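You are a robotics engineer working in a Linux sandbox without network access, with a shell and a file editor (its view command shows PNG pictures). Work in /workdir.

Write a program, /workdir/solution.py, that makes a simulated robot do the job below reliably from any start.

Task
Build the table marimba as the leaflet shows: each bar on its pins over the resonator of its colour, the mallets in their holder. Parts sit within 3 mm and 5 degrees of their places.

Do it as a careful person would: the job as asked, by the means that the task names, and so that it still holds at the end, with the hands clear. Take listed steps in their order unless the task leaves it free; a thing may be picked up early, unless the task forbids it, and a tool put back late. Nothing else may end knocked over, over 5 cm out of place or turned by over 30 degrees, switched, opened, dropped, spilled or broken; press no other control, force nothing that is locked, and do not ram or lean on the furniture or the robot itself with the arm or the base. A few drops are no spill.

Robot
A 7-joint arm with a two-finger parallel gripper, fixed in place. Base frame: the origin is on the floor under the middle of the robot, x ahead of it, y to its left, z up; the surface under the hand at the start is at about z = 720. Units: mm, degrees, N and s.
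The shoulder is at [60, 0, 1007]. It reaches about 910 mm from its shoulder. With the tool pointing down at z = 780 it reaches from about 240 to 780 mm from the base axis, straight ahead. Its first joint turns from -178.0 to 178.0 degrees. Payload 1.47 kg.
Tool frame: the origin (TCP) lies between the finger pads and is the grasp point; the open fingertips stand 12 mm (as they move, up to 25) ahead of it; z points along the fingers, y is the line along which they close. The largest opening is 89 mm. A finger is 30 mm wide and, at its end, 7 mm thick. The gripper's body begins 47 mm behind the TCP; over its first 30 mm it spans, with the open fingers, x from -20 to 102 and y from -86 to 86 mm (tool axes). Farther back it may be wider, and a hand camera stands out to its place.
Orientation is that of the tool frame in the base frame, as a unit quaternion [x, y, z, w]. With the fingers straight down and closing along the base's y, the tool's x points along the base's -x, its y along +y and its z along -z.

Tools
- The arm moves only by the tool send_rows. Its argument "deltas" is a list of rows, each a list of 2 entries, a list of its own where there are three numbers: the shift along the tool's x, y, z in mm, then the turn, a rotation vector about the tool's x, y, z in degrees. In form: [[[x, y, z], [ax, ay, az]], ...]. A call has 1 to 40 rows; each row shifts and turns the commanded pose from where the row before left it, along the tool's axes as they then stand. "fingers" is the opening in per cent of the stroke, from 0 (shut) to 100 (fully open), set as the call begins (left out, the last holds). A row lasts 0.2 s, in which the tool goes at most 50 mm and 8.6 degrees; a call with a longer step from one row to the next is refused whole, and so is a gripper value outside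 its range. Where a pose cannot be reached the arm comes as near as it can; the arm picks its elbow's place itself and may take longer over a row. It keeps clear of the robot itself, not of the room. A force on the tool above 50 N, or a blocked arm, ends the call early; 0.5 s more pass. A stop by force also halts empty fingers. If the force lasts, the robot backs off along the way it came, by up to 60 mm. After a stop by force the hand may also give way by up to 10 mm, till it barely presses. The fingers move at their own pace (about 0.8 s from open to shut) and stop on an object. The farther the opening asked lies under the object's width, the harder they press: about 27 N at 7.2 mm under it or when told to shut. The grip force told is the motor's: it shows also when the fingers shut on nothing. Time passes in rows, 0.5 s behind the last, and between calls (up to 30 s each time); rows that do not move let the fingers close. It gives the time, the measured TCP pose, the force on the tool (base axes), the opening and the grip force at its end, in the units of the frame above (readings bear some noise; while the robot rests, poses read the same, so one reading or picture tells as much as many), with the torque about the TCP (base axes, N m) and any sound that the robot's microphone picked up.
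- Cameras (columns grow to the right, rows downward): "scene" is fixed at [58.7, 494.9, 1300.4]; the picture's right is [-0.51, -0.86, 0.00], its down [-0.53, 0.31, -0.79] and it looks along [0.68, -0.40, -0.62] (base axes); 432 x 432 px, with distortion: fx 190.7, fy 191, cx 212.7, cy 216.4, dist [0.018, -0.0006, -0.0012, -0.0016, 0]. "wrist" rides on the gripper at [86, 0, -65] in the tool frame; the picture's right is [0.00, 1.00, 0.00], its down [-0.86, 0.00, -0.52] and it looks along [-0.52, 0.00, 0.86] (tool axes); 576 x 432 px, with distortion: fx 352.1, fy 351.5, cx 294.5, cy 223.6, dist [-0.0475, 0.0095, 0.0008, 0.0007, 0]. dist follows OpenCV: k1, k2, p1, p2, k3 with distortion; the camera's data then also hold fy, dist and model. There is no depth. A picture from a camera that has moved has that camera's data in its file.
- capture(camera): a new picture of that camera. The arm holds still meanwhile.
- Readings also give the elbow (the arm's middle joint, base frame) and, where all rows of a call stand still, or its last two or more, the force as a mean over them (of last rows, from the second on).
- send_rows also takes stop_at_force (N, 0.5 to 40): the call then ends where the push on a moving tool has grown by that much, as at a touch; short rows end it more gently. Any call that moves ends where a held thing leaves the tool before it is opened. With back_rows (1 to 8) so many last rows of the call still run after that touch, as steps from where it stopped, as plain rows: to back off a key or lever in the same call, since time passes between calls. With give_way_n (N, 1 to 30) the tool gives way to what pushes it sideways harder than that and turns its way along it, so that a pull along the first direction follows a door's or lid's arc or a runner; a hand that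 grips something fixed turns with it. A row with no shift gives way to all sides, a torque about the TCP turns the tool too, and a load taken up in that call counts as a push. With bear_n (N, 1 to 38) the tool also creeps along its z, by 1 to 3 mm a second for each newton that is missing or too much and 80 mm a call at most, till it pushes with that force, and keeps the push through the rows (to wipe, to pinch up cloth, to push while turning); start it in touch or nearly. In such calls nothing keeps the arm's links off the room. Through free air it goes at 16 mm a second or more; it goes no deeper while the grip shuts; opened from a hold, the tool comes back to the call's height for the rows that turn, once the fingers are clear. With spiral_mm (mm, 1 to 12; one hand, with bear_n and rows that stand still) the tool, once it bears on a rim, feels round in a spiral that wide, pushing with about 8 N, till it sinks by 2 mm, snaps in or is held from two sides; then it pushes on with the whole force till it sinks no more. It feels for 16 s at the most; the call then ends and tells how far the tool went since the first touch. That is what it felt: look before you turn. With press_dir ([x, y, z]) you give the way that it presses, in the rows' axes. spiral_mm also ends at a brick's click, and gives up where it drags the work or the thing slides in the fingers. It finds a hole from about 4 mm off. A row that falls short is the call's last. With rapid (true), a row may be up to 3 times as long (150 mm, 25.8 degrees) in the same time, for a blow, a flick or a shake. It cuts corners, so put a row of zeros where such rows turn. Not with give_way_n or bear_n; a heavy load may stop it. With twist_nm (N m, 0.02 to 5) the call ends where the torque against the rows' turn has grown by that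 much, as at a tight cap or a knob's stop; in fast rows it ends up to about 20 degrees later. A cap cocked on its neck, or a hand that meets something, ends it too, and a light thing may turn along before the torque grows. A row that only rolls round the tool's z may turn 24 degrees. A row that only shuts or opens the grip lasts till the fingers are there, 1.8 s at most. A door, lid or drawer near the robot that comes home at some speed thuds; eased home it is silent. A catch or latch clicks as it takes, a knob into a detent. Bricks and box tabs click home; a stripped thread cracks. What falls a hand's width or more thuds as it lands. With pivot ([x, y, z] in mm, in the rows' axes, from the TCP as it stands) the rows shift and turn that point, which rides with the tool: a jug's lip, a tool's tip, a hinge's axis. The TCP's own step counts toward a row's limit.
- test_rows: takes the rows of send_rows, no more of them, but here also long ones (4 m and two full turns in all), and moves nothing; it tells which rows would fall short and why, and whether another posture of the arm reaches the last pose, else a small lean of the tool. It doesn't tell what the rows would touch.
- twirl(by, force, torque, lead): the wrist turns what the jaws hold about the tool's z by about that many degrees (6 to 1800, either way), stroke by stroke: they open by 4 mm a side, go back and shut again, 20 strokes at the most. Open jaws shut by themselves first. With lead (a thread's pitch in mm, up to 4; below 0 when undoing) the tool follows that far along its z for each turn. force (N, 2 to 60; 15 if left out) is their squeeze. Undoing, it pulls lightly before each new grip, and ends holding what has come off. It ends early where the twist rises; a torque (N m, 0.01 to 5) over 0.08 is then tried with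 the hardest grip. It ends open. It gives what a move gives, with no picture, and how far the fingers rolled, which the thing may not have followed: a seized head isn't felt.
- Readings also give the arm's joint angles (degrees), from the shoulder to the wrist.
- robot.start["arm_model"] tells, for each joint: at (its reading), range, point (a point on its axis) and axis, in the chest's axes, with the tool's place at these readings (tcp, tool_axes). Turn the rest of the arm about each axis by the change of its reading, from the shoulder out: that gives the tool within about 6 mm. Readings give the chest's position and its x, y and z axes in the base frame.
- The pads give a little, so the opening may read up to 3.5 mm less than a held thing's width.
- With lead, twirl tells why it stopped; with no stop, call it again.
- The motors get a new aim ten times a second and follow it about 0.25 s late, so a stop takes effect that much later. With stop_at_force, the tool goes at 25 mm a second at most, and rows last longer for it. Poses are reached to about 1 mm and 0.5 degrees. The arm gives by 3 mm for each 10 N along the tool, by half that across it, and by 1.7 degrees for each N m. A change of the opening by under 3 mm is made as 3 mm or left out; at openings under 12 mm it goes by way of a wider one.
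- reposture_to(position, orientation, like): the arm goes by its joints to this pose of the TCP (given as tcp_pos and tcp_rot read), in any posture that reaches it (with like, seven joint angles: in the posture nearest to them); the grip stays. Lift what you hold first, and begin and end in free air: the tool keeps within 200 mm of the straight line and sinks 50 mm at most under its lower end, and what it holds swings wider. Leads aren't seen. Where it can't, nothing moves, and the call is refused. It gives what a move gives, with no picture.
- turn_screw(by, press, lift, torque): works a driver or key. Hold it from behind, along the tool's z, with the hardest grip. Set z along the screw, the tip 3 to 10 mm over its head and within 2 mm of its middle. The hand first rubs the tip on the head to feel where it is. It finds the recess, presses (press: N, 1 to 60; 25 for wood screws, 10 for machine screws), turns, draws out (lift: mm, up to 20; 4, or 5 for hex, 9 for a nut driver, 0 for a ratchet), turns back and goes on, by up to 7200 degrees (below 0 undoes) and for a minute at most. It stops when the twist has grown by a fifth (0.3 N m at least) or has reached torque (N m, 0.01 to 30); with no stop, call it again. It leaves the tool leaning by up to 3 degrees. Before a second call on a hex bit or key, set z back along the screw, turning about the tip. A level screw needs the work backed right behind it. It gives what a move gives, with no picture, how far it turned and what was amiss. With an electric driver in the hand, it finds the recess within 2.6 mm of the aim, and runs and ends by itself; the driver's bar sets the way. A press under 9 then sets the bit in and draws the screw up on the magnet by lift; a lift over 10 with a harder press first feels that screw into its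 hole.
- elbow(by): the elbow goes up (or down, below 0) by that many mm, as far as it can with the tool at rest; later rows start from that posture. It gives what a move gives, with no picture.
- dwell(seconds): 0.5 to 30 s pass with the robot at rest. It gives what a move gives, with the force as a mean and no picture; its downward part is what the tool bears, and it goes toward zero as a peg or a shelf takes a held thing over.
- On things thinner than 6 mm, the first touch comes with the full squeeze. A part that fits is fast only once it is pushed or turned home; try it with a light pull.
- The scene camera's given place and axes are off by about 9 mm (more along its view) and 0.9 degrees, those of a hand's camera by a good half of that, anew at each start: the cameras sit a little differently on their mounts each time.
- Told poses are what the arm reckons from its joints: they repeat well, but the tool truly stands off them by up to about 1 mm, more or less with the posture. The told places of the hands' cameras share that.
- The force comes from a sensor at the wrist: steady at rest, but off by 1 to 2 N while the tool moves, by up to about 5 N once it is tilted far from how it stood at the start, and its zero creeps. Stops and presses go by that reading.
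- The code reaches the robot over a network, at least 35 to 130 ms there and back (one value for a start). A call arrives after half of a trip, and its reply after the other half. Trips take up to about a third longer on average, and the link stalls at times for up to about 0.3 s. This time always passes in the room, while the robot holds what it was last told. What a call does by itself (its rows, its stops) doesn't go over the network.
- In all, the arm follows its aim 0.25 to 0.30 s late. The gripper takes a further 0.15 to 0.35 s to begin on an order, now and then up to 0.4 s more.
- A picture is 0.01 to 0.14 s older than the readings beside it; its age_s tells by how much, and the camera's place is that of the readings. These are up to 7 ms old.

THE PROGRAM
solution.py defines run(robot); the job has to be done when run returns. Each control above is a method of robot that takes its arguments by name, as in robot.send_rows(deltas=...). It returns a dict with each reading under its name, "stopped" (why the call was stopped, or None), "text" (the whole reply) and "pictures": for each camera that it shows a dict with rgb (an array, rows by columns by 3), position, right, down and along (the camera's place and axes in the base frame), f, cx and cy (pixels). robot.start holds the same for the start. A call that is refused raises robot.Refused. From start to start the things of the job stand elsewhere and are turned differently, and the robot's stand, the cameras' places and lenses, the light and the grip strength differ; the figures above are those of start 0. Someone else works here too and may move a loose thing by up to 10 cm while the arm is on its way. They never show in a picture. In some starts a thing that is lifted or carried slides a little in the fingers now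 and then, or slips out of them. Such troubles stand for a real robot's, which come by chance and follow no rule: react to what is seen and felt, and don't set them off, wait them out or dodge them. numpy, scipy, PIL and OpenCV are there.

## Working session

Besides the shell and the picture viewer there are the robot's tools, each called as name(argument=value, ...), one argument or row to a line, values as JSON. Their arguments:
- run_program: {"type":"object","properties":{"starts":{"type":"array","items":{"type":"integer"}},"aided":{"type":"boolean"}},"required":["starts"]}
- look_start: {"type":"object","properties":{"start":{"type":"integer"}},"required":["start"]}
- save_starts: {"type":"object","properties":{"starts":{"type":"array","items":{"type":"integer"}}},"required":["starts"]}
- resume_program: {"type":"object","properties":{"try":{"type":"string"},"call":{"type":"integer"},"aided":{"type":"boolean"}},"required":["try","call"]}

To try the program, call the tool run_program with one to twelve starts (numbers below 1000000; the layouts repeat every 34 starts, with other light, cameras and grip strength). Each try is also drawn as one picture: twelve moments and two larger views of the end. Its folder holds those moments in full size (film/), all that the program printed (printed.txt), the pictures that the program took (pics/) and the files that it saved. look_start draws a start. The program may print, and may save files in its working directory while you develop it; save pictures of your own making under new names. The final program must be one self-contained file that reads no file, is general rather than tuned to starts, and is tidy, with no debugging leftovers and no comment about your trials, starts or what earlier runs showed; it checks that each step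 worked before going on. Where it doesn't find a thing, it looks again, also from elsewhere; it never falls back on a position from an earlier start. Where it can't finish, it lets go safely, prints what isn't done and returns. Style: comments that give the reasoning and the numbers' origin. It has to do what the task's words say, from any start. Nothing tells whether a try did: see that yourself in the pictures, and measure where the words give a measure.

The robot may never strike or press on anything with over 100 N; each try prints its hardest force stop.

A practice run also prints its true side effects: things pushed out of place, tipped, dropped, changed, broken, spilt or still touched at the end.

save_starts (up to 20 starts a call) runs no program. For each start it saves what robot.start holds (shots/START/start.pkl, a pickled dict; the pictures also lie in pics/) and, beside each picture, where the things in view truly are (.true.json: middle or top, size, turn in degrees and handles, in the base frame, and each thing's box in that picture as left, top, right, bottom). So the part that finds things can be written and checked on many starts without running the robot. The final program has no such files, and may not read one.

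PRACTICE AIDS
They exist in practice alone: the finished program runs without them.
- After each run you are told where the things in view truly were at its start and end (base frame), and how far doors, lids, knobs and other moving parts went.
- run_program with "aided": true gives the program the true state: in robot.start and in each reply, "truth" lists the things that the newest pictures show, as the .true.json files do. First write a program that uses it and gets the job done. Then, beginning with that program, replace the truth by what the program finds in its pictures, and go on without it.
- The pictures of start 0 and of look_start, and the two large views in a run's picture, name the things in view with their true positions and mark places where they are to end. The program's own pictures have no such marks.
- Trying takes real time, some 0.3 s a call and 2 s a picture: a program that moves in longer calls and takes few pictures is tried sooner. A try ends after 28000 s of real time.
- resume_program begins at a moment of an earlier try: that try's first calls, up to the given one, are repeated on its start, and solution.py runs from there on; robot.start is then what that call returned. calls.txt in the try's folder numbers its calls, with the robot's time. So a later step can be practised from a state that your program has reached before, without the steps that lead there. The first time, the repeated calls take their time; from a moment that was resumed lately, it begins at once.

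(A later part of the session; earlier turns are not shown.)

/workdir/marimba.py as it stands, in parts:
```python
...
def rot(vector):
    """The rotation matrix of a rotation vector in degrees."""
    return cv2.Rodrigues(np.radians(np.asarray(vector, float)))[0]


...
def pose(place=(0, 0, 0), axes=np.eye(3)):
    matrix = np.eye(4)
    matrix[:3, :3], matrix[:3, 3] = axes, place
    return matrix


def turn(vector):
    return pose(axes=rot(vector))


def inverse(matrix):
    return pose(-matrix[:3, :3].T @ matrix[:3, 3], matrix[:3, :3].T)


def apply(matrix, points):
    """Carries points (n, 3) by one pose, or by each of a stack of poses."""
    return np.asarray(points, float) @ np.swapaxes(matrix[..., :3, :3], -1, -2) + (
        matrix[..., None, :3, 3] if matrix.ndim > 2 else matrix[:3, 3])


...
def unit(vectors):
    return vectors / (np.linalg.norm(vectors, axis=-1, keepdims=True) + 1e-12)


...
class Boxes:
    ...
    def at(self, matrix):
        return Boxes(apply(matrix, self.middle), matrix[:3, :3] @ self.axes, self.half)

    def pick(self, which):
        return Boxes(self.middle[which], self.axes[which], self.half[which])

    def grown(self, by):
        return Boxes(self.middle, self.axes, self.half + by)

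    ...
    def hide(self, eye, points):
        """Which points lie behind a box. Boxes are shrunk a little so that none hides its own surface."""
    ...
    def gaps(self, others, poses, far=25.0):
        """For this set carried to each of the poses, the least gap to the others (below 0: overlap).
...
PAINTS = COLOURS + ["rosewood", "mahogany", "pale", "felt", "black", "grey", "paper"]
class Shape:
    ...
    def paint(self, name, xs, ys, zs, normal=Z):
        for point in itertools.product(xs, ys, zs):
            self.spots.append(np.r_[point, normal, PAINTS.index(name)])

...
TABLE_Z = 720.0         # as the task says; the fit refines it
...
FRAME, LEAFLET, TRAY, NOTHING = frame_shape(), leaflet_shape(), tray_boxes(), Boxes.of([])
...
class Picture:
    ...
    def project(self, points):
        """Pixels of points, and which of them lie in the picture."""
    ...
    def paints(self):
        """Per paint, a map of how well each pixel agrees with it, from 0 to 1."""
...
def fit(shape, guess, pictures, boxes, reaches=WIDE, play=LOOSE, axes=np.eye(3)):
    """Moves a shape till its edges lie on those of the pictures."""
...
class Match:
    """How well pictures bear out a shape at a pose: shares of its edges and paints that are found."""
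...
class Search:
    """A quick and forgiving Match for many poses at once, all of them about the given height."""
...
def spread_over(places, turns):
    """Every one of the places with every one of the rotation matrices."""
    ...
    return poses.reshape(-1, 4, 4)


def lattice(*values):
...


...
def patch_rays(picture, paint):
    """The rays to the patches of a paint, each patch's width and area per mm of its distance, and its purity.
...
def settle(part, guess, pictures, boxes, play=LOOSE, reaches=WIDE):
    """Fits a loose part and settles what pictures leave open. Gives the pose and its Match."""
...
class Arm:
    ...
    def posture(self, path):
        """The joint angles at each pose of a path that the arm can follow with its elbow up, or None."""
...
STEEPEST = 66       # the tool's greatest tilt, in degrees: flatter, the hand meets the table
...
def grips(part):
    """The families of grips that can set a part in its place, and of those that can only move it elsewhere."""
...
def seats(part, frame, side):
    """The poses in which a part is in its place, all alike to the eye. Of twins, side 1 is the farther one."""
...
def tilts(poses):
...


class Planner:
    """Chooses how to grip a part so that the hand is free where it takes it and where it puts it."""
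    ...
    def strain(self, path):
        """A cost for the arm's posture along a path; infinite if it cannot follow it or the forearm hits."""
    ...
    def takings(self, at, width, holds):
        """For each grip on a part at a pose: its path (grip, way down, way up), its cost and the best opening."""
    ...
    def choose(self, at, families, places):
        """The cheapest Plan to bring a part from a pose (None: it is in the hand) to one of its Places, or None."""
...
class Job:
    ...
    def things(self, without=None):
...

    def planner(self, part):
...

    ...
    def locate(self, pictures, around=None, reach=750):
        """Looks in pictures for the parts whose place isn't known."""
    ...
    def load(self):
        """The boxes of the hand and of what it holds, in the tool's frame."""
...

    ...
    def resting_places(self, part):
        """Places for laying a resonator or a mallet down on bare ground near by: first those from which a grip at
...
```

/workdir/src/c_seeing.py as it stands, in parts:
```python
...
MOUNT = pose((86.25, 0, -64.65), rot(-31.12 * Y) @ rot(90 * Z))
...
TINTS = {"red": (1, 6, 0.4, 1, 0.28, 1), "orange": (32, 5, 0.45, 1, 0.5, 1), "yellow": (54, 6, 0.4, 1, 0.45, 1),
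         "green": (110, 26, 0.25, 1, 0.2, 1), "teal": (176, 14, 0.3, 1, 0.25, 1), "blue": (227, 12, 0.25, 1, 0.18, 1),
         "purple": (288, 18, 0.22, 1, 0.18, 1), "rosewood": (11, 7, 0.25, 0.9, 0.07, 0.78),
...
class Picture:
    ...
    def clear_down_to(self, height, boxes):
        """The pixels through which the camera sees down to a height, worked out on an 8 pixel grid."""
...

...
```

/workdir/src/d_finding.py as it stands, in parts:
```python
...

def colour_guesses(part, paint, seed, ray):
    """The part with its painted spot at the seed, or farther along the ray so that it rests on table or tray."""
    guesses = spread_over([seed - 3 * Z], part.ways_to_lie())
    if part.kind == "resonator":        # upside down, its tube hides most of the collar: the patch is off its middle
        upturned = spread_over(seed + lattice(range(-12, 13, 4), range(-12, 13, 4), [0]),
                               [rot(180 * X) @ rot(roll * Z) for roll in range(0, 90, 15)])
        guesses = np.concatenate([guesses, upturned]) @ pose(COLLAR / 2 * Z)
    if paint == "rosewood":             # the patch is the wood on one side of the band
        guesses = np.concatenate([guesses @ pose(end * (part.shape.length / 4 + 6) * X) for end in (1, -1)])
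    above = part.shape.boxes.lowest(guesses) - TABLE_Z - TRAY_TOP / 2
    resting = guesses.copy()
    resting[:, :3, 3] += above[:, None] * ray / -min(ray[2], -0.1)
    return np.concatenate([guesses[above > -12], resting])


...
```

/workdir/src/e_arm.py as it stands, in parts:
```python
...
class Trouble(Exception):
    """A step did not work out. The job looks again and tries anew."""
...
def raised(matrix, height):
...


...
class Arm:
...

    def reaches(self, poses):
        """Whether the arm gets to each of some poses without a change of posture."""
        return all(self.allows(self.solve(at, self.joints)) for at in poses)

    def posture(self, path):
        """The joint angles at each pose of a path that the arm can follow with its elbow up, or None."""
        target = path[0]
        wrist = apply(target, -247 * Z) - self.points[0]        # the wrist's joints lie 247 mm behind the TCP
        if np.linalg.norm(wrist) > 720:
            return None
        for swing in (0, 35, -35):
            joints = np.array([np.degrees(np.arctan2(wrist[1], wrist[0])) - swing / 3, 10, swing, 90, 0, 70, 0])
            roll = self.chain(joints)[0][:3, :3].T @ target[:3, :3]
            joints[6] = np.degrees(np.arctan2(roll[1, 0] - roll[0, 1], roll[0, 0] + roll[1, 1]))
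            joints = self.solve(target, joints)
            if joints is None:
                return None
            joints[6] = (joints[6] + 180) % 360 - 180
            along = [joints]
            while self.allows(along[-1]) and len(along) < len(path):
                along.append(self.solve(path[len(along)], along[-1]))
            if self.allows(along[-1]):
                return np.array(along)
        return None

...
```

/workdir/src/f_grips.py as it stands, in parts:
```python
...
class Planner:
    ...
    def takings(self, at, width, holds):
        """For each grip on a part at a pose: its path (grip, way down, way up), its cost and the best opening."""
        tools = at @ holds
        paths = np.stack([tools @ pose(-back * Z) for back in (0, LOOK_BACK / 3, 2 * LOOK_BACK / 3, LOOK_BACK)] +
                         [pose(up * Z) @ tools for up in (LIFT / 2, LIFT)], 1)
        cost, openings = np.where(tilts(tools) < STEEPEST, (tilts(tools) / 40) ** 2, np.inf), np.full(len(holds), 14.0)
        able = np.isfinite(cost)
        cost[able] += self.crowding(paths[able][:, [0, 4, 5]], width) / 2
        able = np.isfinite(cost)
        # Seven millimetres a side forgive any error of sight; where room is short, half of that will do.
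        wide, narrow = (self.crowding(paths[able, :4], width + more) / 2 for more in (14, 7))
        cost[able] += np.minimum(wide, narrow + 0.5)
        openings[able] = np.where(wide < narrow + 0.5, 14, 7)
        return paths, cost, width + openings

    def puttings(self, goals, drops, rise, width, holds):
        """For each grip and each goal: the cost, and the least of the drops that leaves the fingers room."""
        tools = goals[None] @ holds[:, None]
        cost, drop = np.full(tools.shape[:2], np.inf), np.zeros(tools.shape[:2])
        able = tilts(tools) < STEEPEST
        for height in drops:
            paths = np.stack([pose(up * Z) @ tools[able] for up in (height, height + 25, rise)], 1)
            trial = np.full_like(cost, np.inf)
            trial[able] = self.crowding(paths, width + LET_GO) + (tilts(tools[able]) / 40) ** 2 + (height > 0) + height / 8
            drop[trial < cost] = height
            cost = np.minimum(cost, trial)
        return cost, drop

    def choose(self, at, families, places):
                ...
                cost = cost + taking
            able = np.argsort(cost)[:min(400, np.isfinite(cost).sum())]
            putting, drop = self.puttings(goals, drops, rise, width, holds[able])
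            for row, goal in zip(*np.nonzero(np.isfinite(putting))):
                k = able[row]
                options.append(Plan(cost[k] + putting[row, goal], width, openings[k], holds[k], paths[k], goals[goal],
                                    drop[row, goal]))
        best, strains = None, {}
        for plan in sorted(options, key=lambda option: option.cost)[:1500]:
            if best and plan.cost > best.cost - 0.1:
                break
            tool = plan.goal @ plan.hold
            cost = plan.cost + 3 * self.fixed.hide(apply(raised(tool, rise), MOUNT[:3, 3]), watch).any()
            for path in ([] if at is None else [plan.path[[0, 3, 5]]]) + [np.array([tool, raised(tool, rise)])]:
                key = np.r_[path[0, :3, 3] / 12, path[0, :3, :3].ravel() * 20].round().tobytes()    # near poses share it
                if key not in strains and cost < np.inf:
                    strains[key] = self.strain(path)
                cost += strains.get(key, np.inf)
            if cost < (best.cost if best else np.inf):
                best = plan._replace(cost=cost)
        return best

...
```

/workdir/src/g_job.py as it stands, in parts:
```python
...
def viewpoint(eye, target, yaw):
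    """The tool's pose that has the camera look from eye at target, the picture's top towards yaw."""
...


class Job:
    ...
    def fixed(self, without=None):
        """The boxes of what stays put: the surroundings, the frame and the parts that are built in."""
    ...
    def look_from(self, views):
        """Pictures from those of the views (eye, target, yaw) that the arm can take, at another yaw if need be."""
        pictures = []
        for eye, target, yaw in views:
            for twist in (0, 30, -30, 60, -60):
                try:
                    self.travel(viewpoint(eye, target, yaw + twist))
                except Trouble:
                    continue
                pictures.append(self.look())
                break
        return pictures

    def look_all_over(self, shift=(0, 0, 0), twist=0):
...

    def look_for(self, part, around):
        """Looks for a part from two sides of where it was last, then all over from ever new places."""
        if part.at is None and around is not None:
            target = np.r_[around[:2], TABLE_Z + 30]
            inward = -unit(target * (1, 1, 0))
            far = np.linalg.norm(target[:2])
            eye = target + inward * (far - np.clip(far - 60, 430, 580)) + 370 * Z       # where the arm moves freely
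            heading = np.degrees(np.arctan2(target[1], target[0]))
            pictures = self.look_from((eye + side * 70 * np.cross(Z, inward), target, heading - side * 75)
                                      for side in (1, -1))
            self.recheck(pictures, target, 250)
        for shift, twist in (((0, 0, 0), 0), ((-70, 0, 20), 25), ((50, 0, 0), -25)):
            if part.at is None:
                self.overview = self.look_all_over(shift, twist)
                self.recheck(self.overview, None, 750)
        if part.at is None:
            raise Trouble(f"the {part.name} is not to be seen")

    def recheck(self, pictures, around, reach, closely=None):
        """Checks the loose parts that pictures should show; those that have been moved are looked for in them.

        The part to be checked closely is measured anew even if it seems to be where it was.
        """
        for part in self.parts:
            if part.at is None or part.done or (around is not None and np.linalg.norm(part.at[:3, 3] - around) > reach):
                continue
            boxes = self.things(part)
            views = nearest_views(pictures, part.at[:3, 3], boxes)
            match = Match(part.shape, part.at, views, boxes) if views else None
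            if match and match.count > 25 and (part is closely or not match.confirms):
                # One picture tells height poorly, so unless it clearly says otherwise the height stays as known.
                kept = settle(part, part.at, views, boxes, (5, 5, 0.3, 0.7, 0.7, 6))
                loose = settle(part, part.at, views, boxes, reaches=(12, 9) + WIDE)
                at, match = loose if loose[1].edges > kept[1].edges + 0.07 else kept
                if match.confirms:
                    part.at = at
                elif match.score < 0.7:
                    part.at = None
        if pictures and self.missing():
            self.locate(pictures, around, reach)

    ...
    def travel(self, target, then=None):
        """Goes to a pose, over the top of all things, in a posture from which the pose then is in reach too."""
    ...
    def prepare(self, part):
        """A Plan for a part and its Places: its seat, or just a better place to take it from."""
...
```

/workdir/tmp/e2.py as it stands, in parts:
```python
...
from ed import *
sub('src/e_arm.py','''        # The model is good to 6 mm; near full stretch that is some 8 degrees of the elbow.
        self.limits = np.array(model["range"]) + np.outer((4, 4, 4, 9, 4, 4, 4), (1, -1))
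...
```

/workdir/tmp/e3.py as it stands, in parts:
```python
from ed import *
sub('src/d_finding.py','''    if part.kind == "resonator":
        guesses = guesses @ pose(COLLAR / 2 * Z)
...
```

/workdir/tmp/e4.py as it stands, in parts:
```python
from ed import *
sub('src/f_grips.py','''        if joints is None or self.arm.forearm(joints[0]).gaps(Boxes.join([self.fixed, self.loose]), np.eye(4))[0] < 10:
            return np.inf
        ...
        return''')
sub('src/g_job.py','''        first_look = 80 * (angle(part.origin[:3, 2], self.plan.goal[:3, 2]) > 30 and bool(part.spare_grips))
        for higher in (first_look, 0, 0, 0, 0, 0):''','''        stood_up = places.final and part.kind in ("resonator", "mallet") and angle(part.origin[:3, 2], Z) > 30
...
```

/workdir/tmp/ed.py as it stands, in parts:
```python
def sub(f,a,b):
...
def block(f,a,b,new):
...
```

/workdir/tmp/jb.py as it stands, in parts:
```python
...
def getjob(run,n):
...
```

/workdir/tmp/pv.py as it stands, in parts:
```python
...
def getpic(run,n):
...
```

View /workdir/tmp/o.png

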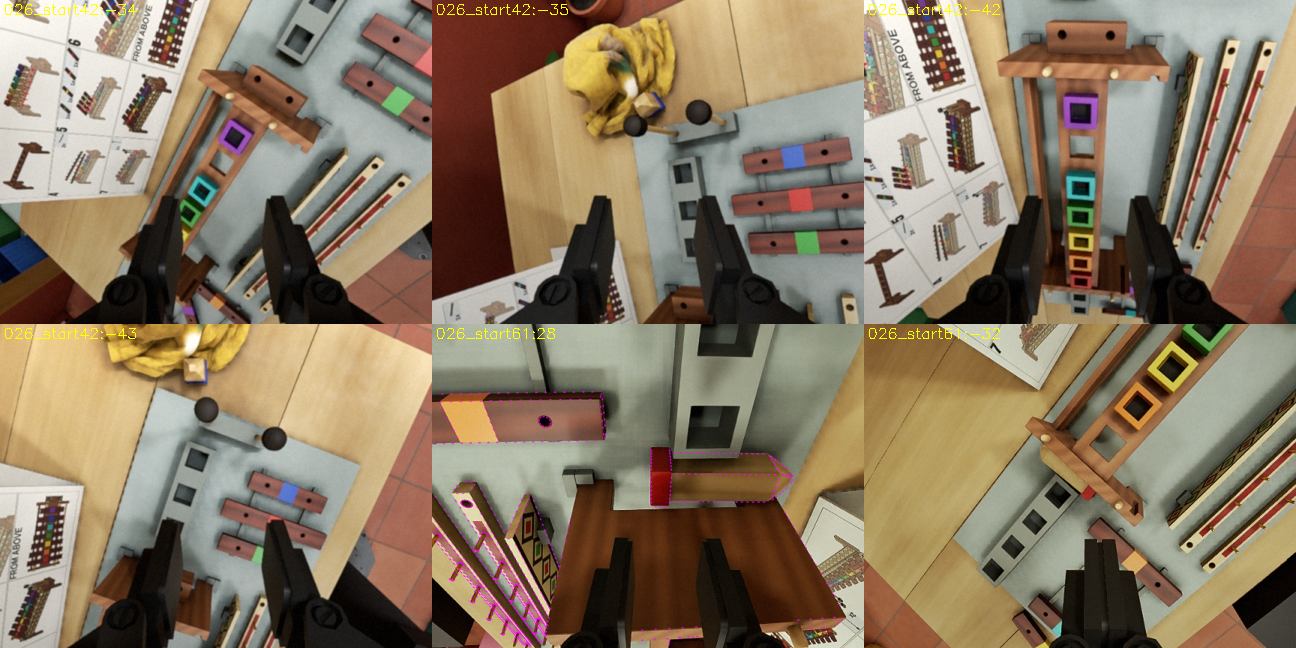

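```bash
cd /workdir/tmp; export OMP_NUM_THREADS=1 OPENBLAS_NUM_THREADS=1; cat > t43.py <<'EOF'
from jb import *
def why(j,part,fams):
    P=j.planner(part)
    for width,holds,cost in fams:
        tools=part.at@holds; ok=tilts(tools)<STEEPEST
        paths,c,op=P.takings(part.at,width,holds)
        f=np.isfinite(c)
        P0=Planner(j.arm,P.fixed,NOTHING,NOTHING);c0=P0.takings(part.at,width,holds)[1]
        k=np.argsort(c)[:min(f.sum(),150)]
        s=np.array([P.strain(paths[i][[0,3,5]]) for i in k])
        s0=np.array([P.strain(paths[i][[0]]) for i in k])
        print('  w',width,'n',len(holds),'upright',ok.sum(),'free of fixed',np.isfinite(c0).sum(),'free',f.sum(),'reach',np.isfinite(s).sum(),'grip only',np.isfinite(s0).sum(),'best',(c[k]+s).min() if len(k) else None)
if __name__=='__main__':
  for run,n,name in (('026_start45',103,'yellow bar'),('026_start61',34,'red resonator'),('026_start57',38,'purple resonator')):
    for k in range(n,n-12,-1):
        j,p,st=getjob(run,k);part=j.p[name]
        if part.at is not None: break
    else:
        part.seen=None;pics=[getpic('/workdir/runs/'+run,k)[0] for k in ({'026_start45':(98,99,103,104),'026_start61':(32,33),'026_start57':(36,37)}[run])]
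        j.locate(pics,None)
    print(run,k,name,(inverse(j.tray)@part.at).round(2))
    g,sp=grips(part);why(j,part,g+sp)
EOF
python t43.py; ls /workdir/runs | sed 's/.*start//' | awk '{print $1%34}' | sort -n | uniq | wc -l
```

```text
026_start45 92 yellow bar [[  1.     0.04   0.01 -92.33]
 [ -0.03   0.95  -0.32 210.38]
 [ -0.02   0.31   0.95  21.14]
 [  0.     0.     0.     1.  ]]
  w 28.0 n 3504 upright 1488 free of fixed 52 free 52 reach 0 grip only 1 best inf
026_start61 28 red resonator [[  0.07   0.02  -1.   -19.5 ]
 [  0.    -1.    -0.02 193.24]
 [ -1.     0.    -0.07  26.05]
 [  0.     0.     0.     1.  ]]
  w 32.0 n 704 upright 0 free of fixed 0 free 0 reach 0 grip only 0 best None
  w 32.0 n 704 upright 292 free of fixed 0 free 0 reach 0 grip only 0 best None
  w 26.0 n 1240 upright 0 free of fixed 0 free 0 reach 0 grip only 0 best None
  w 26.0 n 1240 upright 524 free of fixed 0 free 0 reach 0 grip only 0 best None
  w 13.5 n 232 upright 94 free of fixed 10 free 10 reach 10 grip only 10 best 0.9085668286901736
026_start57 32 purple resonator [[  0.03  -0.95   0.32 103.86]
 [  0.1    0.32   0.94 532.64]
 [ -0.99  -0.     0.11  17.7 ]
 [  0.     0.     0.     1.  ]]
  w 32.0 n 864 upright 0 free of fixed 0 free 0 reach 0 grip only 0 best None
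  w 32.0 n 864 upright 312 free of fixed 216 free 216 reach 8 grip only 8 best 1.3875621182178968
  w 26.0 n 926 upright 0 free of fixed 0 free 0 reach 0 grip only 0 best None
  w 26.0 n 926 upright 326 free of fixed 220 free 220 reach 10 grip only 10 best 1.0522601109529959
  w 13.5 n 232 upright 94 free of fixed 84 free 84 reach 4 grip only 4 best 3.542731201522329
34
```

```bash
cd /workdir/tmp; export OMP_NUM_THREADS=1 OPENBLAS_NUM_THREADS=1; cat > t44.py <<'EOF'
from jb import *
import os
for L in range(34):
    runs=[r for r in sorted(glob.glob('/workdir/runs/*_start*')) if int(re.search(r'start(\d+)',r).group(1))%34==L and os.path.exists(r+'/p010.pkl')]
    ok=[]
    for r in runs:
        st=pickle.load(open(r+'/p010.pkl','rb'))
        if 'parts' in st and sum(a is None for _,a,_ in st['parts'])<=1 and not any(d for _,_,d in st['parts']) and 'miss' in st: ok.append(os.path.basename(r))
    print(L,ok[-2:],[os.path.basename(r) for r in runs][-1:] if not ok else '',end='; ')
EOF
python t44.py; cat pv.py; cat > t45.py <<'EOF'
from jb import *
j,p,st=getjob('026_start57',32);part=j.p['purple resonator'];part.grips,part.spare_grips=grips(part)
for q in j.parts:
    if q.kind=='resonator' and q is not part: q.at=seats(q,j.frame,1)[0];q.done=True
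R=j.resting_places(part);print([len(r.goals) for r in R])
P=j.planner(part)
for r in R:
    print(r.goals[::4,:3,3].round()[:6].tolist(), r.goals[::4,:3,2].round(1)[:6].tolist());print(P.choose(part.at,part.grips+part.spare_grips,r))
for width,holds,cost in part.grips+part.spare_grips:
    paths,c,op=P.takings(part.at,width,holds)
    for i in np.nonzero(np.isfinite(c))[0]:
        s=P.strain(paths[i][[0,3,5]])
        if np.isfinite(s): print(width,'rank',(c+cost<c[i]+cost[i]).sum(),round(c[i]+cost[i],2),round(s,2),tilts(paths[i,0]).round(),j.arm.posture(paths[i][[0,3,5]])[:,3].round())
EOF
python t45.py | cut -c1-400
```

```text
0 ['026_start34'] ; 1 ['025_start35'] ; 2 ['025_start36'] ; 3 ['026_start37'] ; 4 ['025_start38'] ; 5 ['026_start39'] ; 6 ['022_start6', '025_start6'] ; 7 ['025_start41'] ; 8 ['026_start42'] ; 9 ['025_start43'] ; 10 ['022_start10'] ; 11 ['026_start45'] ; 12 ['025_start46'] ; 13 ['022_start13', '025_start13'] ; 14 ['022_start14', '026_start48'] ; 15 [] []; 16 ['025_start50'] ; 17 ['026_start51'] ; 18 [] ['019_start18']; 19 ['025_start53'] ; 20 ['022_start20'] ; 21 [] []; 22 ['022_start22'] ; 23 ['026_start57'] ; 24 ['026_start24', '026_start58'] ; 25 [] ['013_start25']; 26 [] ['018_start26']; 27 ['026_start61'] ; 28 ['022_start28'] ; 29 ['026_start63'] ; 30 [] []; 31 ['022_start31'] ; 32 [] []; 33 ['022_start33', '025_start33'] ; from common import *
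K={p.name:p.shape for p in kit()}
def getpic(run,n):
    st=pickle.load(open(f'{run}/p{n:03}.pkl','rb'));t=st['told']
    d=dict(rgb=cv2.imdecode(st['rgb'],1),f=st['focal'][0],fy=st['focal'][1],cx=st['centre'][0],cy=st['centre'][1],dist=st['dist'],right=t[:3,0],down=t[:3,1],along=t[:3,2],position=t[:3,3])
    return Picture(d,st['opening'],st.get('mount',MOUNT),st['E']),st
def items(p,st):
    it=[(K[n],a) for n,a,d in st['parts'] if a is not None]
    if st['frame'] is not None: it.append((FRAME,st['frame']))
    if st['held']: it.append((K[st['held']],p.tool@inverse(st['hold'])))
    return it
if __name__=='__main__':
    run=glob.glob(f'runs/{sys.argv[1]}*')[0];sc=float(sys.argv[2]);ids=[int(a) for a in sys.argv[4:]]
    ims=[]
    for n in ids:
        p,st=getpic(run,abs(n));ims.append(draw(p,items(p,st) if n>0 else [],sc))
    grid(ims,int(sys.argv[3]),'tmp/o.png',ids)
[16, 44]
[[614.0, 495.0, 736.0], [584.0, 495.0, 736.0], [554.0, 495.0, 736.0], [614.0, 535.0, 736.0]] [[0.2, -1.0, 0.1], [0.2, -1.0, 0.1], [0.2, -1.0, 0.1], [0.2, -1.0, 0.1]]
None
[[614.0, 495.0, 736.0], [614.0, 495.0, 736.0], [584.0, 495.0, 736.0], [584.0, 495.0, 736.0], [584.0, 495.0, 736.0], [554.0, 495.0, 736.0]] [[0.2, -1.0, 0.1], [0.7, -0.7, 0.1], [0.2, -1.0, 0.1], [0.8, -0.6, 0.1], [-0.8, -0.6, 0.1], [0.2, -1.0, 0.1]]
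None
32.0 rank 215 10.19 0.42 56.0 [61. 82. 65.]
32.0 rank 214 9.99 0.42 56.0 [60. 81. 64.]
32.0 rank 213 9.88 0.43 56.0 [59. 80. 63.]
32.0 rank 212 9.8 0.43 56.0 [57. 79. 62.]
32.0 rank 198 4.27 0.46 46.0 [60. 80. 64.]
32.0 rank 181 3.2 0.45 46.0 [59. 79. 63.]
32.0 rank 171 3.07 0.44 46.0 [58. 78. 62.]
32.0 rank 183 3.24 0.44 46.0 [57. 77. 61.]
32.0 rank 182 3.24 0.43 46.0 [58. 78. 62.]
32.0 rank 169 3.05 0.43 46.0 [57. 77. 61.]
32.0 rank 164 2.95 0.42 46.0 [56. 76. 60.]
32.0 rank 166 2.98 0.42 46.0 [54. 76. 58.]
32.0 rank 170 3.05 0.27 36.0 [54. 74. 58.]
32.0 rank 180 3.18 0.28 36.0 [53. 73. 57.]
32.0 rank 208 6.33 0.28 36.0 [52. 72. 56.]
32.0 rank 152 2.62 0.25 36.0 [52. 72. 55.]
32.0 rank 144 2.47 0.25 36.0 [51. 71. 54.]
32.0 rank 147 2.5 0.25 36.0 [50. 71. 53.]
32.0 rank 204 5.33 0.26 36.0 [48. 70. 52.]
32.0 rank 157 2.7 0.23 36.0 [49. 70. 53.]
32.0 rank 148 2.54 0.24 36.0 [48. 70. 52.]
32.0 rank 135 2.44 0.24 36.0 [47. 69. 51.]
32.0 rank 138 2.46 0.24 36.0 [45. 68. 49.]
32.0 rank 159 2.83 0.54 26.0 [35. 59. 38.]
32.0 rank 161 2.88 0.75 26.0 [32. 58. 36.]
32.0 rank 172 3.07 0.98 26.0 [29. 58. 34.]
32.0 rank 143 2.47 0.38 26.0 [35. 59. 37.]
32.0 rank 125 2.34 0.6 26.0 [31. 58. 36.]
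32.0 rank 149 2.59 0.84 26.0 [29. 58. 34.]
26.0 rank 214 6.76 0.5 46.0 [70. 87. 74.]
26.0 rank 208 5.31 0.49 46.0 [69. 86. 73.]
26.0 rank 190 4.1 0.49 46.0 [67. 85. 71.]
26.0 rank 209 5.31 0.48 46.0 [68. 85. 71.]
26.0 rank 152 3.12 0.48 46.0 [66. 84. 70.]
26.0 rank 198 4.67 0.35 36.0 [66. 82. 69.]
26.0 rank 177 3.5 0.35 36.0 [64. 81. 67.]
26.0 rank 193 4.24 0.33 36.0 [65. 81. 67.]
26.0 rank 120 2.46 0.32 36.0 [63. 79. 65.]
26.0 rank 150 3.0 0.32 36.0 [61. 78. 64.]
26.0 rank 196 4.34 0.3 36.0 [63. 79. 65.]
26.0 rank 170 3.42 0.24 26.0 [49. 65. 51.]
26.0 rank 171 3.42 0.24 26.0 [52. 68. 54.]
26.0 rank 103 2.23 0.24 26.0 [50. 67. 52.]
26.0 rank 189 4.01 0.25 26.0 [56. 70. 57.]
26.0 rank 182 3.76 0.25 26.0 [54. 69. 55.]
26.0 rank 186 3.95 0.1 26.0 [55. 70. 57.]
26.0 rank 123 2.5 0.1 26.0 [54. 69. 55.]
26.0 rank 168 3.41 0.09 26.0 [52. 68. 54.]
26.0 rank 71 1.96 0.09 26.0 [50. 67. 52.]
26.0 rank 88 2.07 0.09 26.0 [48. 66. 51.]
26.0 rank 169 3.42 0.09 26.0 [49. 65. 50.]
26.0 rank 216 6.85 0.49 46.0 [70. 87. 73.]
26.0 rank 197 4.51 0.49 46.0 [68. 85. 71.]
26.0 rank 215 6.84 0.48 46.0 [69. 86. 72.]
26.0 rank 165 3.35 0.48 46.0 [67. 84. 70.]
26.0 rank 176 3.48 0.48 46.0 [65. 83. 69.]
26.0 rank 213 6.36 0.36 36.0 [67. 82. 70.]
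26.0 rank 185 3.95 0.36 36.0 [65. 81. 68.]
26.0 rank 210 5.31 0.33 36.0 [66. 81. 68.]
26.0 rank 127 2.68 0.33 36.0 [64. 80. 66.]
26.0 rank 161 3.24 0.33 36.0 [62. 79. 65.]
26.0 rank 211 5.41 0.31 36.0 [64. 80. 66.]
26.0 rank 124 2.55 0.3 36.0 [62. 79. 65.]
26.0 rank 184 3.95 0.24 26.0 [50. 66. 52.]
26.0 rank 87 2.05 0.25 26.0 [48. 65. 50.]
26.0 rank 188 4.0 0.25 26.0 [54. 69. 55.]
26.0 rank 117 2.43 0.25 26.0 [52. 68. 54.]
26.0 rank 207 5.09 0.26 26.0 [57. 71. 58.]
26.0 rank 217 8.28 0.25 26.0 [55. 70. 57.]
26.0 rank 206 5.03 0.11 26.0 [57. 71. 58.]
26.0 rank 136 2.84 0.11 26.0 [55. 70. 57.]
26.0 rank 187 3.98 0.1 26.0 [54. 69. 55.]
26.0 rank 93 2.12 0.1 26.0 [52. 68. 53.]
26.0 rank 102 2.23 0.1 26.0 [50. 67. 52.]
26.0 rank 183 3.95 0.08 26.0 [50. 66. 52.]
26.0 rank 76 1.98 0.1 26.0 [48. 65. 50.]
26.0 rank 219 9.05 0.49 46.0 [69. 86. 72.]
26.0 rank 180 3.68 0.48 46.0 [68. 85. 71.]
26.0 rank 181 3.7 0.48 46.0 [66. 84. 70.]
26.0 rank 201 4.75 0.36 36.0 [66. 82. 69.]
26.0 rank 151 3.03 0.34 36.0 [65. 81. 67.]
26.0 rank 212 5.55 0.33 36.0 [63. 80. 66.]
26.0 rank 131 2.77 0.31 36.0 [63. 79. 65.]
26.0 rank 110 2.32 0.31 36.0 [61. 78. 64.]
26.0 rank 203 4.79 0.24 26.0 [52. 68. 53.]
26.0 rank 101 2.21 0.24 26.0 [50. 66. 52.]
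26.0 rank 147 2.94 0.25 26.0 [48. 65. 50.]
26.0 rank 200 4.7 0.25 26.0 [55. 70. 56.]
26.0 rank 128 2.69 0.25 26.0 [53. 69. 55.]
26.0 rank 218 8.97 0.26 26.0 [56. 71. 58.]
26.0 rank 164 3.32 0.11 26.0 [56. 71. 58.]
26.0 rank 199 4.69 0.1 26.0 [55. 70. 56.]
26.0 rank 113 2.33 0.1 26.0 [53. 69. 55.]
26.0 rank 116 2.42 0.1 26.0 [51. 68. 53.]
26.0 rank 202 4.79 0.09 26.0 [52. 68. 53.]
26.0 rank 96 2.14 0.09 26.0 [50. 66. 51.]
26.0 rank 62 1.83 0.1 26.0 [48. 65. 50.]
13.5 rank 83 29.26 1.42 50.0 [28. 54. 37.]
13.5 rank 77 23.4 1.43 50.0 [28. 54. 38.]
13.5 rank 72 23.29 1.42 50.0 [28. 54. 38.]
13.5 rank 74 23.39 1.43 50.0 [28. 54. 37.]
```

```bash
cd /workdir/tmp; export OMP_NUM_THREADS=1 OPENBLAS_NUM_THREADS=1; cat > t46.py <<'EOF'
from jb import *
j,p,st=getjob('026_start42',35);part=j.p['blue resonator'];things=j.things()
R='/workdir/runs/026_start42'
pics=[getpic(R,k)[0] for k in (35,36,43,44)]
true=pose((685,-421,722.5),rot(-158*Z)@rot(180*X))
best=max((settle(part,true@turn(r*Z),pics,things) for r in (0,20,45,65)),key=lambda a:a[1].score);true=best[0];print(true.round(2),best[1].edges,best[1].paint)
ims=[]
for k in (35,36,43,44,51,52,59,60):
    P=getpic(R,k)[0];px,ins=P.project(true[None,:3,3])
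    if not ins[0]: print(k,'out');continue
    m=Match(part.shape,true,[P],things);c,r=px[0].astype(int)
    rays,w,a,pu=patch_rays(P,'blue');d=np.linalg.norm(true[:3,3]-P.eye)
    near=np.linalg.norm(np.cross(true[:3,3]-P.eye,rays),axis=1)<25
    print(k,round(m.edges,2),round(m.paint,2),'d',d.round(),(w[near]*d).round(),(a[near]*d*d).round())
    pad=lambda im:cv2.resize(cv2.getRectSubPix(im,(80,80),(float(c),float(r))),(240,240),interpolation=cv2.INTER_NEAREST)
    ims.append(np.vstack([pad(P.rgb.astype(np.uint8))[...,::-1],pad(cv2.cvtColor((P.paints[PAINTS.index('blue')]*255).astype(np.uint8),cv2.COLOR_GRAY2BGR))]))
cv2.imwrite('o.png',np.hstack(ims[:6]))
EOF
python t46.py
```

```text
[[  -0.96   -0.28    0.06  688.04]
 [  -0.28    0.95   -0.12 -425.11]
 [  -0.03   -0.13   -0.99  721.68]
 [   0.      0.      0.      1.  ]] 0.6601941747572816 0.29008229573567706
35 0.68 0.54 d 460.0 [] []
36 0.62 0.04 d 487.0 [] []
43 0.49 0.2 d 436.0 [] []
44 0.69 0.2 d 504.0 [] []
51 0.5 0.2 d 472.0 [] []
52 0.71 0.0 d 545.0 [] []
59 0.47 0.2 d 430.0 [] []
60 0.63 0.2 d 492.0 [] []
```

View /workdir/tmp/o.png

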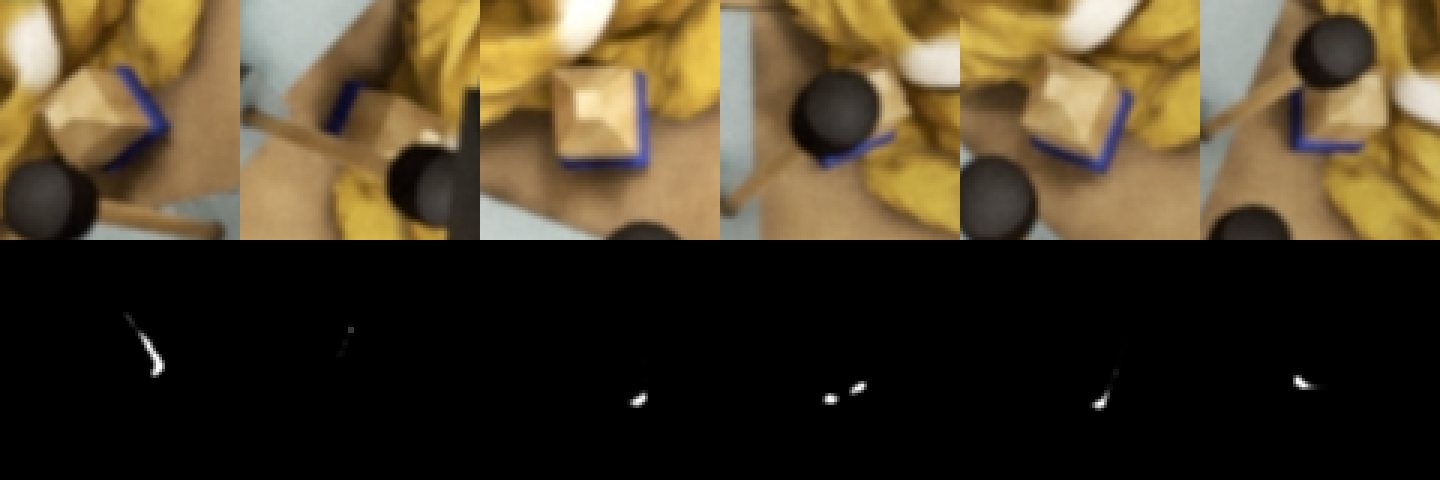

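```bash
cd /workdir/tmp; export OMP_NUM_THREADS=1 OPENBLAS_NUM_THREADS=1; cat > t47.py <<'EOF'
from jb import *
j,p,st=getjob('026_start42',35);part=j.p['blue resonator'];things=j.things()
R='/workdir/runs/026_start42'
true=pose((685,-421,722.5),rot(-158*Z)@rot(180*X))
for k in (35,43,59):
    P=getpic(R,k)[0];c,r=P.project(true[None,:3,3])[0][0].astype(int)
    hsv=cv2.cvtColor(cv2.GaussianBlur(P.rgb/255,(0,0),0.8),cv2.COLOR_RGB2HSV)[max(r-30,0):r+30,c-30:c+30].reshape(-1,3)
    b=hsv[(hsv[:,0]>180)&(hsv[:,0]<300)&(hsv[:,1]>0.2)];print(k,len(b),np.percentile(b,[10,50,90],axis=0).T.round(2).tolist())
for ks in ((35,36),(43,44),(35,43,44,51)):
    pics=[getpic(R,k)[0] for k in ks]
    S=Search(part.shape,pics,things,725)
    g=spread_over(true[:3,3]+lattice(range(-12,13,4),range(-12,13,4),[0]),[rot(180*X)@rot(r*Z) for r in range(0,90,15)])
    for at,sc in zip(*S.best(g,(4,4,4,6,6,6),3)):
        a,m=settle(part,at,pics,things);b=fit(part.shape,at,pics,things);mb=Match(part.shape,b,pics,things)
        print(ks,round(sc,2),a[:3,3].round(),a[:3,2].round(2),round(m.edges,2),round(m.paint,2),m.count,'| free',b[:3,3].round(),b[:3,2].round(2),round(mb.edges,2))
EOF
python t47.py
```

```text
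35 170 [[238.46, 252.54, 276.89], [0.27, 0.42, 0.53], [0.12, 0.33, 0.44]]
43 139 [[242.43, 258.53, 281.04], [0.22, 0.3, 0.4], [0.21, 0.47, 0.6]]
59 68 [[251.97, 263.38, 283.89], [0.23, 0.27, 0.38], [0.19, 0.24, 0.42]]
(35, 36) 1.36 [ 687. -425.  722.] [ 0.06 -0.15 -0.99] 0.74 0.03 168 | free [ 687. -425.  722.] [ 0.06 -0.15 -0.99] 0.74
(35, 36) 1.28 [ 690. -426.  724.] [ 0.12 -0.18 -0.98] 0.76 0.01 166 | free [ 690. -426.  724.] [ 0.12 -0.18 -0.98] 0.76
(35, 36) 1.28 [ 687. -425.  722.] [ 0.06 -0.16 -0.99] 0.75 0.0 165 | free [ 687. -425.  722.] [ 0.06 -0.16 -0.99] 0.75
(43, 44) 1.21 [ 695. -435.  707.] [-0. -0. -1.] 0.43 0.2 141 | free [ 693. -433.  716.] [-0.05  0.04 -1.  ] 0.44
(43, 44) 1.19 [ 686. -428.  728.] [-0.19  0.44 -0.88] 0.44 0.0 140 | free [ 686. -428.  728.] [-0.19  0.44 -0.88] 0.44
(43, 44) 1.13 [ 683. -437.  720.] [ 0. -0. -1.] 0.45 0.0 179 | free [ 684. -436.  718.] [ 0.12  0.09 -0.99] 0.52
(35, 43, 44, 51) 1.33 [ 690. -426.  723.] [ 0.12 -0.17 -0.98] 0.8 0.2 296 | free [ 690. -426.  723.] [ 0.12 -0.17 -0.98] 0.8
(35, 43, 44, 51) 1.29 [ 688. -424.  722.] [ 0.06 -0.11 -0.99] 0.63 0.67 343 | free [ 688. -424.  722.] [ 0.06 -0.11 -0.99] 0.63
(35, 43, 44, 51) 1.19 [ 697. -437.  711.] [-0. -0. -1.] 0.4 0.2 323 | free [ 699. -439.  708.] [ 0.13 -0.04 -0.99] 0.38
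```

```bash
cd /workdir/tmp; export OMP_NUM_THREADS=1 OPENBLAS_NUM_THREADS=1; cp -r ../src src_026; cat > e5.py <<'EOF'
from ed import *
# --- reach filter
sub('src/e_arm.py','''    def reaches(self, poses):''','''    def near_enough(self, poses):
        """A quick test of reach for many poses. By the model the sixth joint lies 247 mm behind the TCP and 76 mm
        off the tool's axis, and gets 649 mm away from the shoulder."""
        local = np.einsum("...i,...ij->...j", self.points[0] - poses[..., :3, 3], poses[..., :3, :3])
        return np.hypot(np.hypot(local[..., 0], local[..., 1]) - 76, local[..., 2] + 247) < 649

    def reaches(self, poses):''')
sub('src/e_arm.py','''        wrist = apply(target, -247 * Z) - self.points[0]        # the wrist's joints lie 247 mm behind the TCP
        if np.linalg.norm(wrist) > 720:
            return None
''','''        wrist = apply(target, -247 * Z) - self.points[0]
        if not self.near_enough(np.array(path)).all():
            return None
''')
sub('src/f_grips.py','''        cost, openings = np.where(tilts(tools) < STEEPEST, (tilts(tools) / 40) ** 2, np.inf), np.full(len(holds), 14.0)
        able = np.isfinite(cost)
        cost[able] +=''','''        able = (tilts(tools) < STEEPEST) & self.arm.near_enough(paths).all(1)
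        cost, openings = np.where(able, (tilts(tools) / 40) ** 2, np.inf), np.full(len(holds), 14.0)
        cost[able] +=''')
sub('src/f_grips.py','''        able = tilts(tools) < STEEPEST
        for height in drops:''','''        able = (tilts(tools) < STEEPEST) & self.arm.near_enough(tools) & self.arm.near_enough(pose(rise * Z) @ tools)
        for height in drops:''')
sub('src/f_grips.py','''        for plan in sorted(options, key=lambda option: option.cost)[:1500]:
            if best and plan.cost > best.cost - 0.1:
                break
            tool = plan.goal @ plan.hold
            cost = plan.cost + 3 * self.fixed.hide(apply(raised(tool, rise), MOUNT[:3, 3]), watch).any()
''','''        for plan in sorted(options, key=lambda option: option.cost):
            if len(strains) > 600 or (best and plan.cost > best.cost - 0.1):
                break
            tool = plan.goal @ plan.hold
            cost = plan.cost + 3 * self.fixed.hide(apply(raised(tool, rise), MOUNT[:3, 3]), watch).any()
''')
# --- specks
sub('src/c_seeing.py','"blue": (227, 12,','"blue": (232, 17,')
sub('src/d_finding.py','''def colour_guesses(''','''def specks(paint, pictures, boxes, tray):
    """Up to three places on the table where pictures agree on a trace of a paint that no known thing explains."""
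    places = apply(tray, lattice(range(-330, 330, 8), range(-640, 641, 8), [10]))
    votes, views = np.zeros((2, len(places)))
    for picture in pictures:
        clear = picture.clear_down_to(TABLE_Z + 10, boxes.pick(boxes.middle[:, 2] > TABLE_Z + 5).grown(6))
        trace = cv2.dilate(picture.paints[PAINTS.index(paint)].astype(np.float32) * clear, np.ones((21, 21)))
        pixels, inside = picture.project(places)
        column, row = np.rint(pixels * inside[:, None]).astype(int).T
        votes, views = votes + inside * trace[row, column], views + inside * clear[row, column]
    merit, found = votes / (np.maximum(views, votes) + 1), []
    while len(found) < 3 and merit.max() > 0.25:
        found.append(places[merit.argmax()])
        merit[np.linalg.norm(places - found[-1], axis=1) < 100] = 0
    return found


def colour_guesses(''')
block('src/g_job.py','    def look_for(self','    def recheck(self','''    def look_round(self, place, height, aside):
        """Looks at a place from two sides, from that high and that far aside, and checks the loose parts near it."""
        target = np.r_[place[:2], TABLE_Z + 30]
        inward, far = -unit(target * (1, 1, 0)), np.linalg.norm(target[:2])
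        eye = target + inward * (far - np.clip(far - 60, 430, 950 - height)) + height * Z       # where the arm gets to
        heading = np.degrees(np.arctan2(target[1], target[0]))
        self.recheck(self.look_from((eye + side * aside * np.cross(Z, inward), target, heading - side * 75)
                                    for side in (1, -1)), target, 250)

    def look_for(self, part, around):
        """Looks for a part where it was last, then all over from ever new places, and closely at traces of its paint."""
        if part.at is None and around is not None:
            self.look_round(around, 370, 70)
        for shift, twist in (((0, 0, 0), 0), ((-70, 0, 20), 25), ((50, 0, 0), -25)):
            if part.at is None:
                self.overview = self.look_all_over(shift, twist)
                self.recheck(self.overview, None, 750)
            if part.at is None and part.colour:
                for place in specks(part.colour, self.overview, self.things(), self.tray):
                    if part.at is None:
                        self.look_round(place + shift, 270, 130 + twist)
        if part.at is None:
            raise Trouble(f"the {part.name} is not to be seen")

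''')
sub('src/g_job.py','''            for twist in (0, 30, -30, 60, -60):
                try:
                    self.travel(viewpoint(eye, target, yaw + twist))
                except Trouble:
                    continue
''','''            for twist in (0, 30, -30, 60, -60):
                view = viewpoint(eye, target, yaw + twist)
                if self.load().gaps(self.things(), view)[0] < 20:
                    continue
                try:
                    self.travel(view)
                except Trouble:
                    continue
''')
EOF
python e5.py; ../mk.sh; cat > t48.py <<'EOF'
from jb import *
import time
for run,n,name,sw in (('026_start42',37,'blue resonator',((37,45),(45,53),(53,61))),('025_start6',44,'teal resonator',((44,52),(52,60),(60,68)))):
    j,p,st=getjob(run,n)
    for r in sw:
        t=time.time();pics=[getpic('/workdir/runs/'+run,k)[0] for k in range(*r)]
        print(run,r,[s.round() for s in specks(j.p[name].colour,pics,j.things(),j.tray)],round(time.time()-t,1))
j,p,st=getjob('026_start57',32);part=j.p['purple resonator']
t=time.time();pl,places=j.prepare(part);print(pl.cost,pl.width,tilts(pl.path[0]),pl.goal[:3,3],places.final,time.time()-t)
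EOF
python t48.py
```

```text
026_start42 (37, 45) [array([ 655., -414.,  729.])] 1.1
026_start42 (45, 53) [array([ 655., -422.,  729.]), array([926., 675., 730.]), array([502., 394., 730.])] 1.1
026_start42 (53, 61) [array([ 679., -414.,  729.]), array([ 463., -358.,  729.])] 1.0
025_start6 (44, 52) [array([528., 293., 731.])] 1.2
025_start6 (52, 60) [array([528., 285., 731.])] 1.2
025_start6 (60, 68) [array([520., 301., 731.])] 1.2
3.3222571558327876 26.0 26.225791646798292 [554.28 495.05 736.37] False 0.7349178791046143
```

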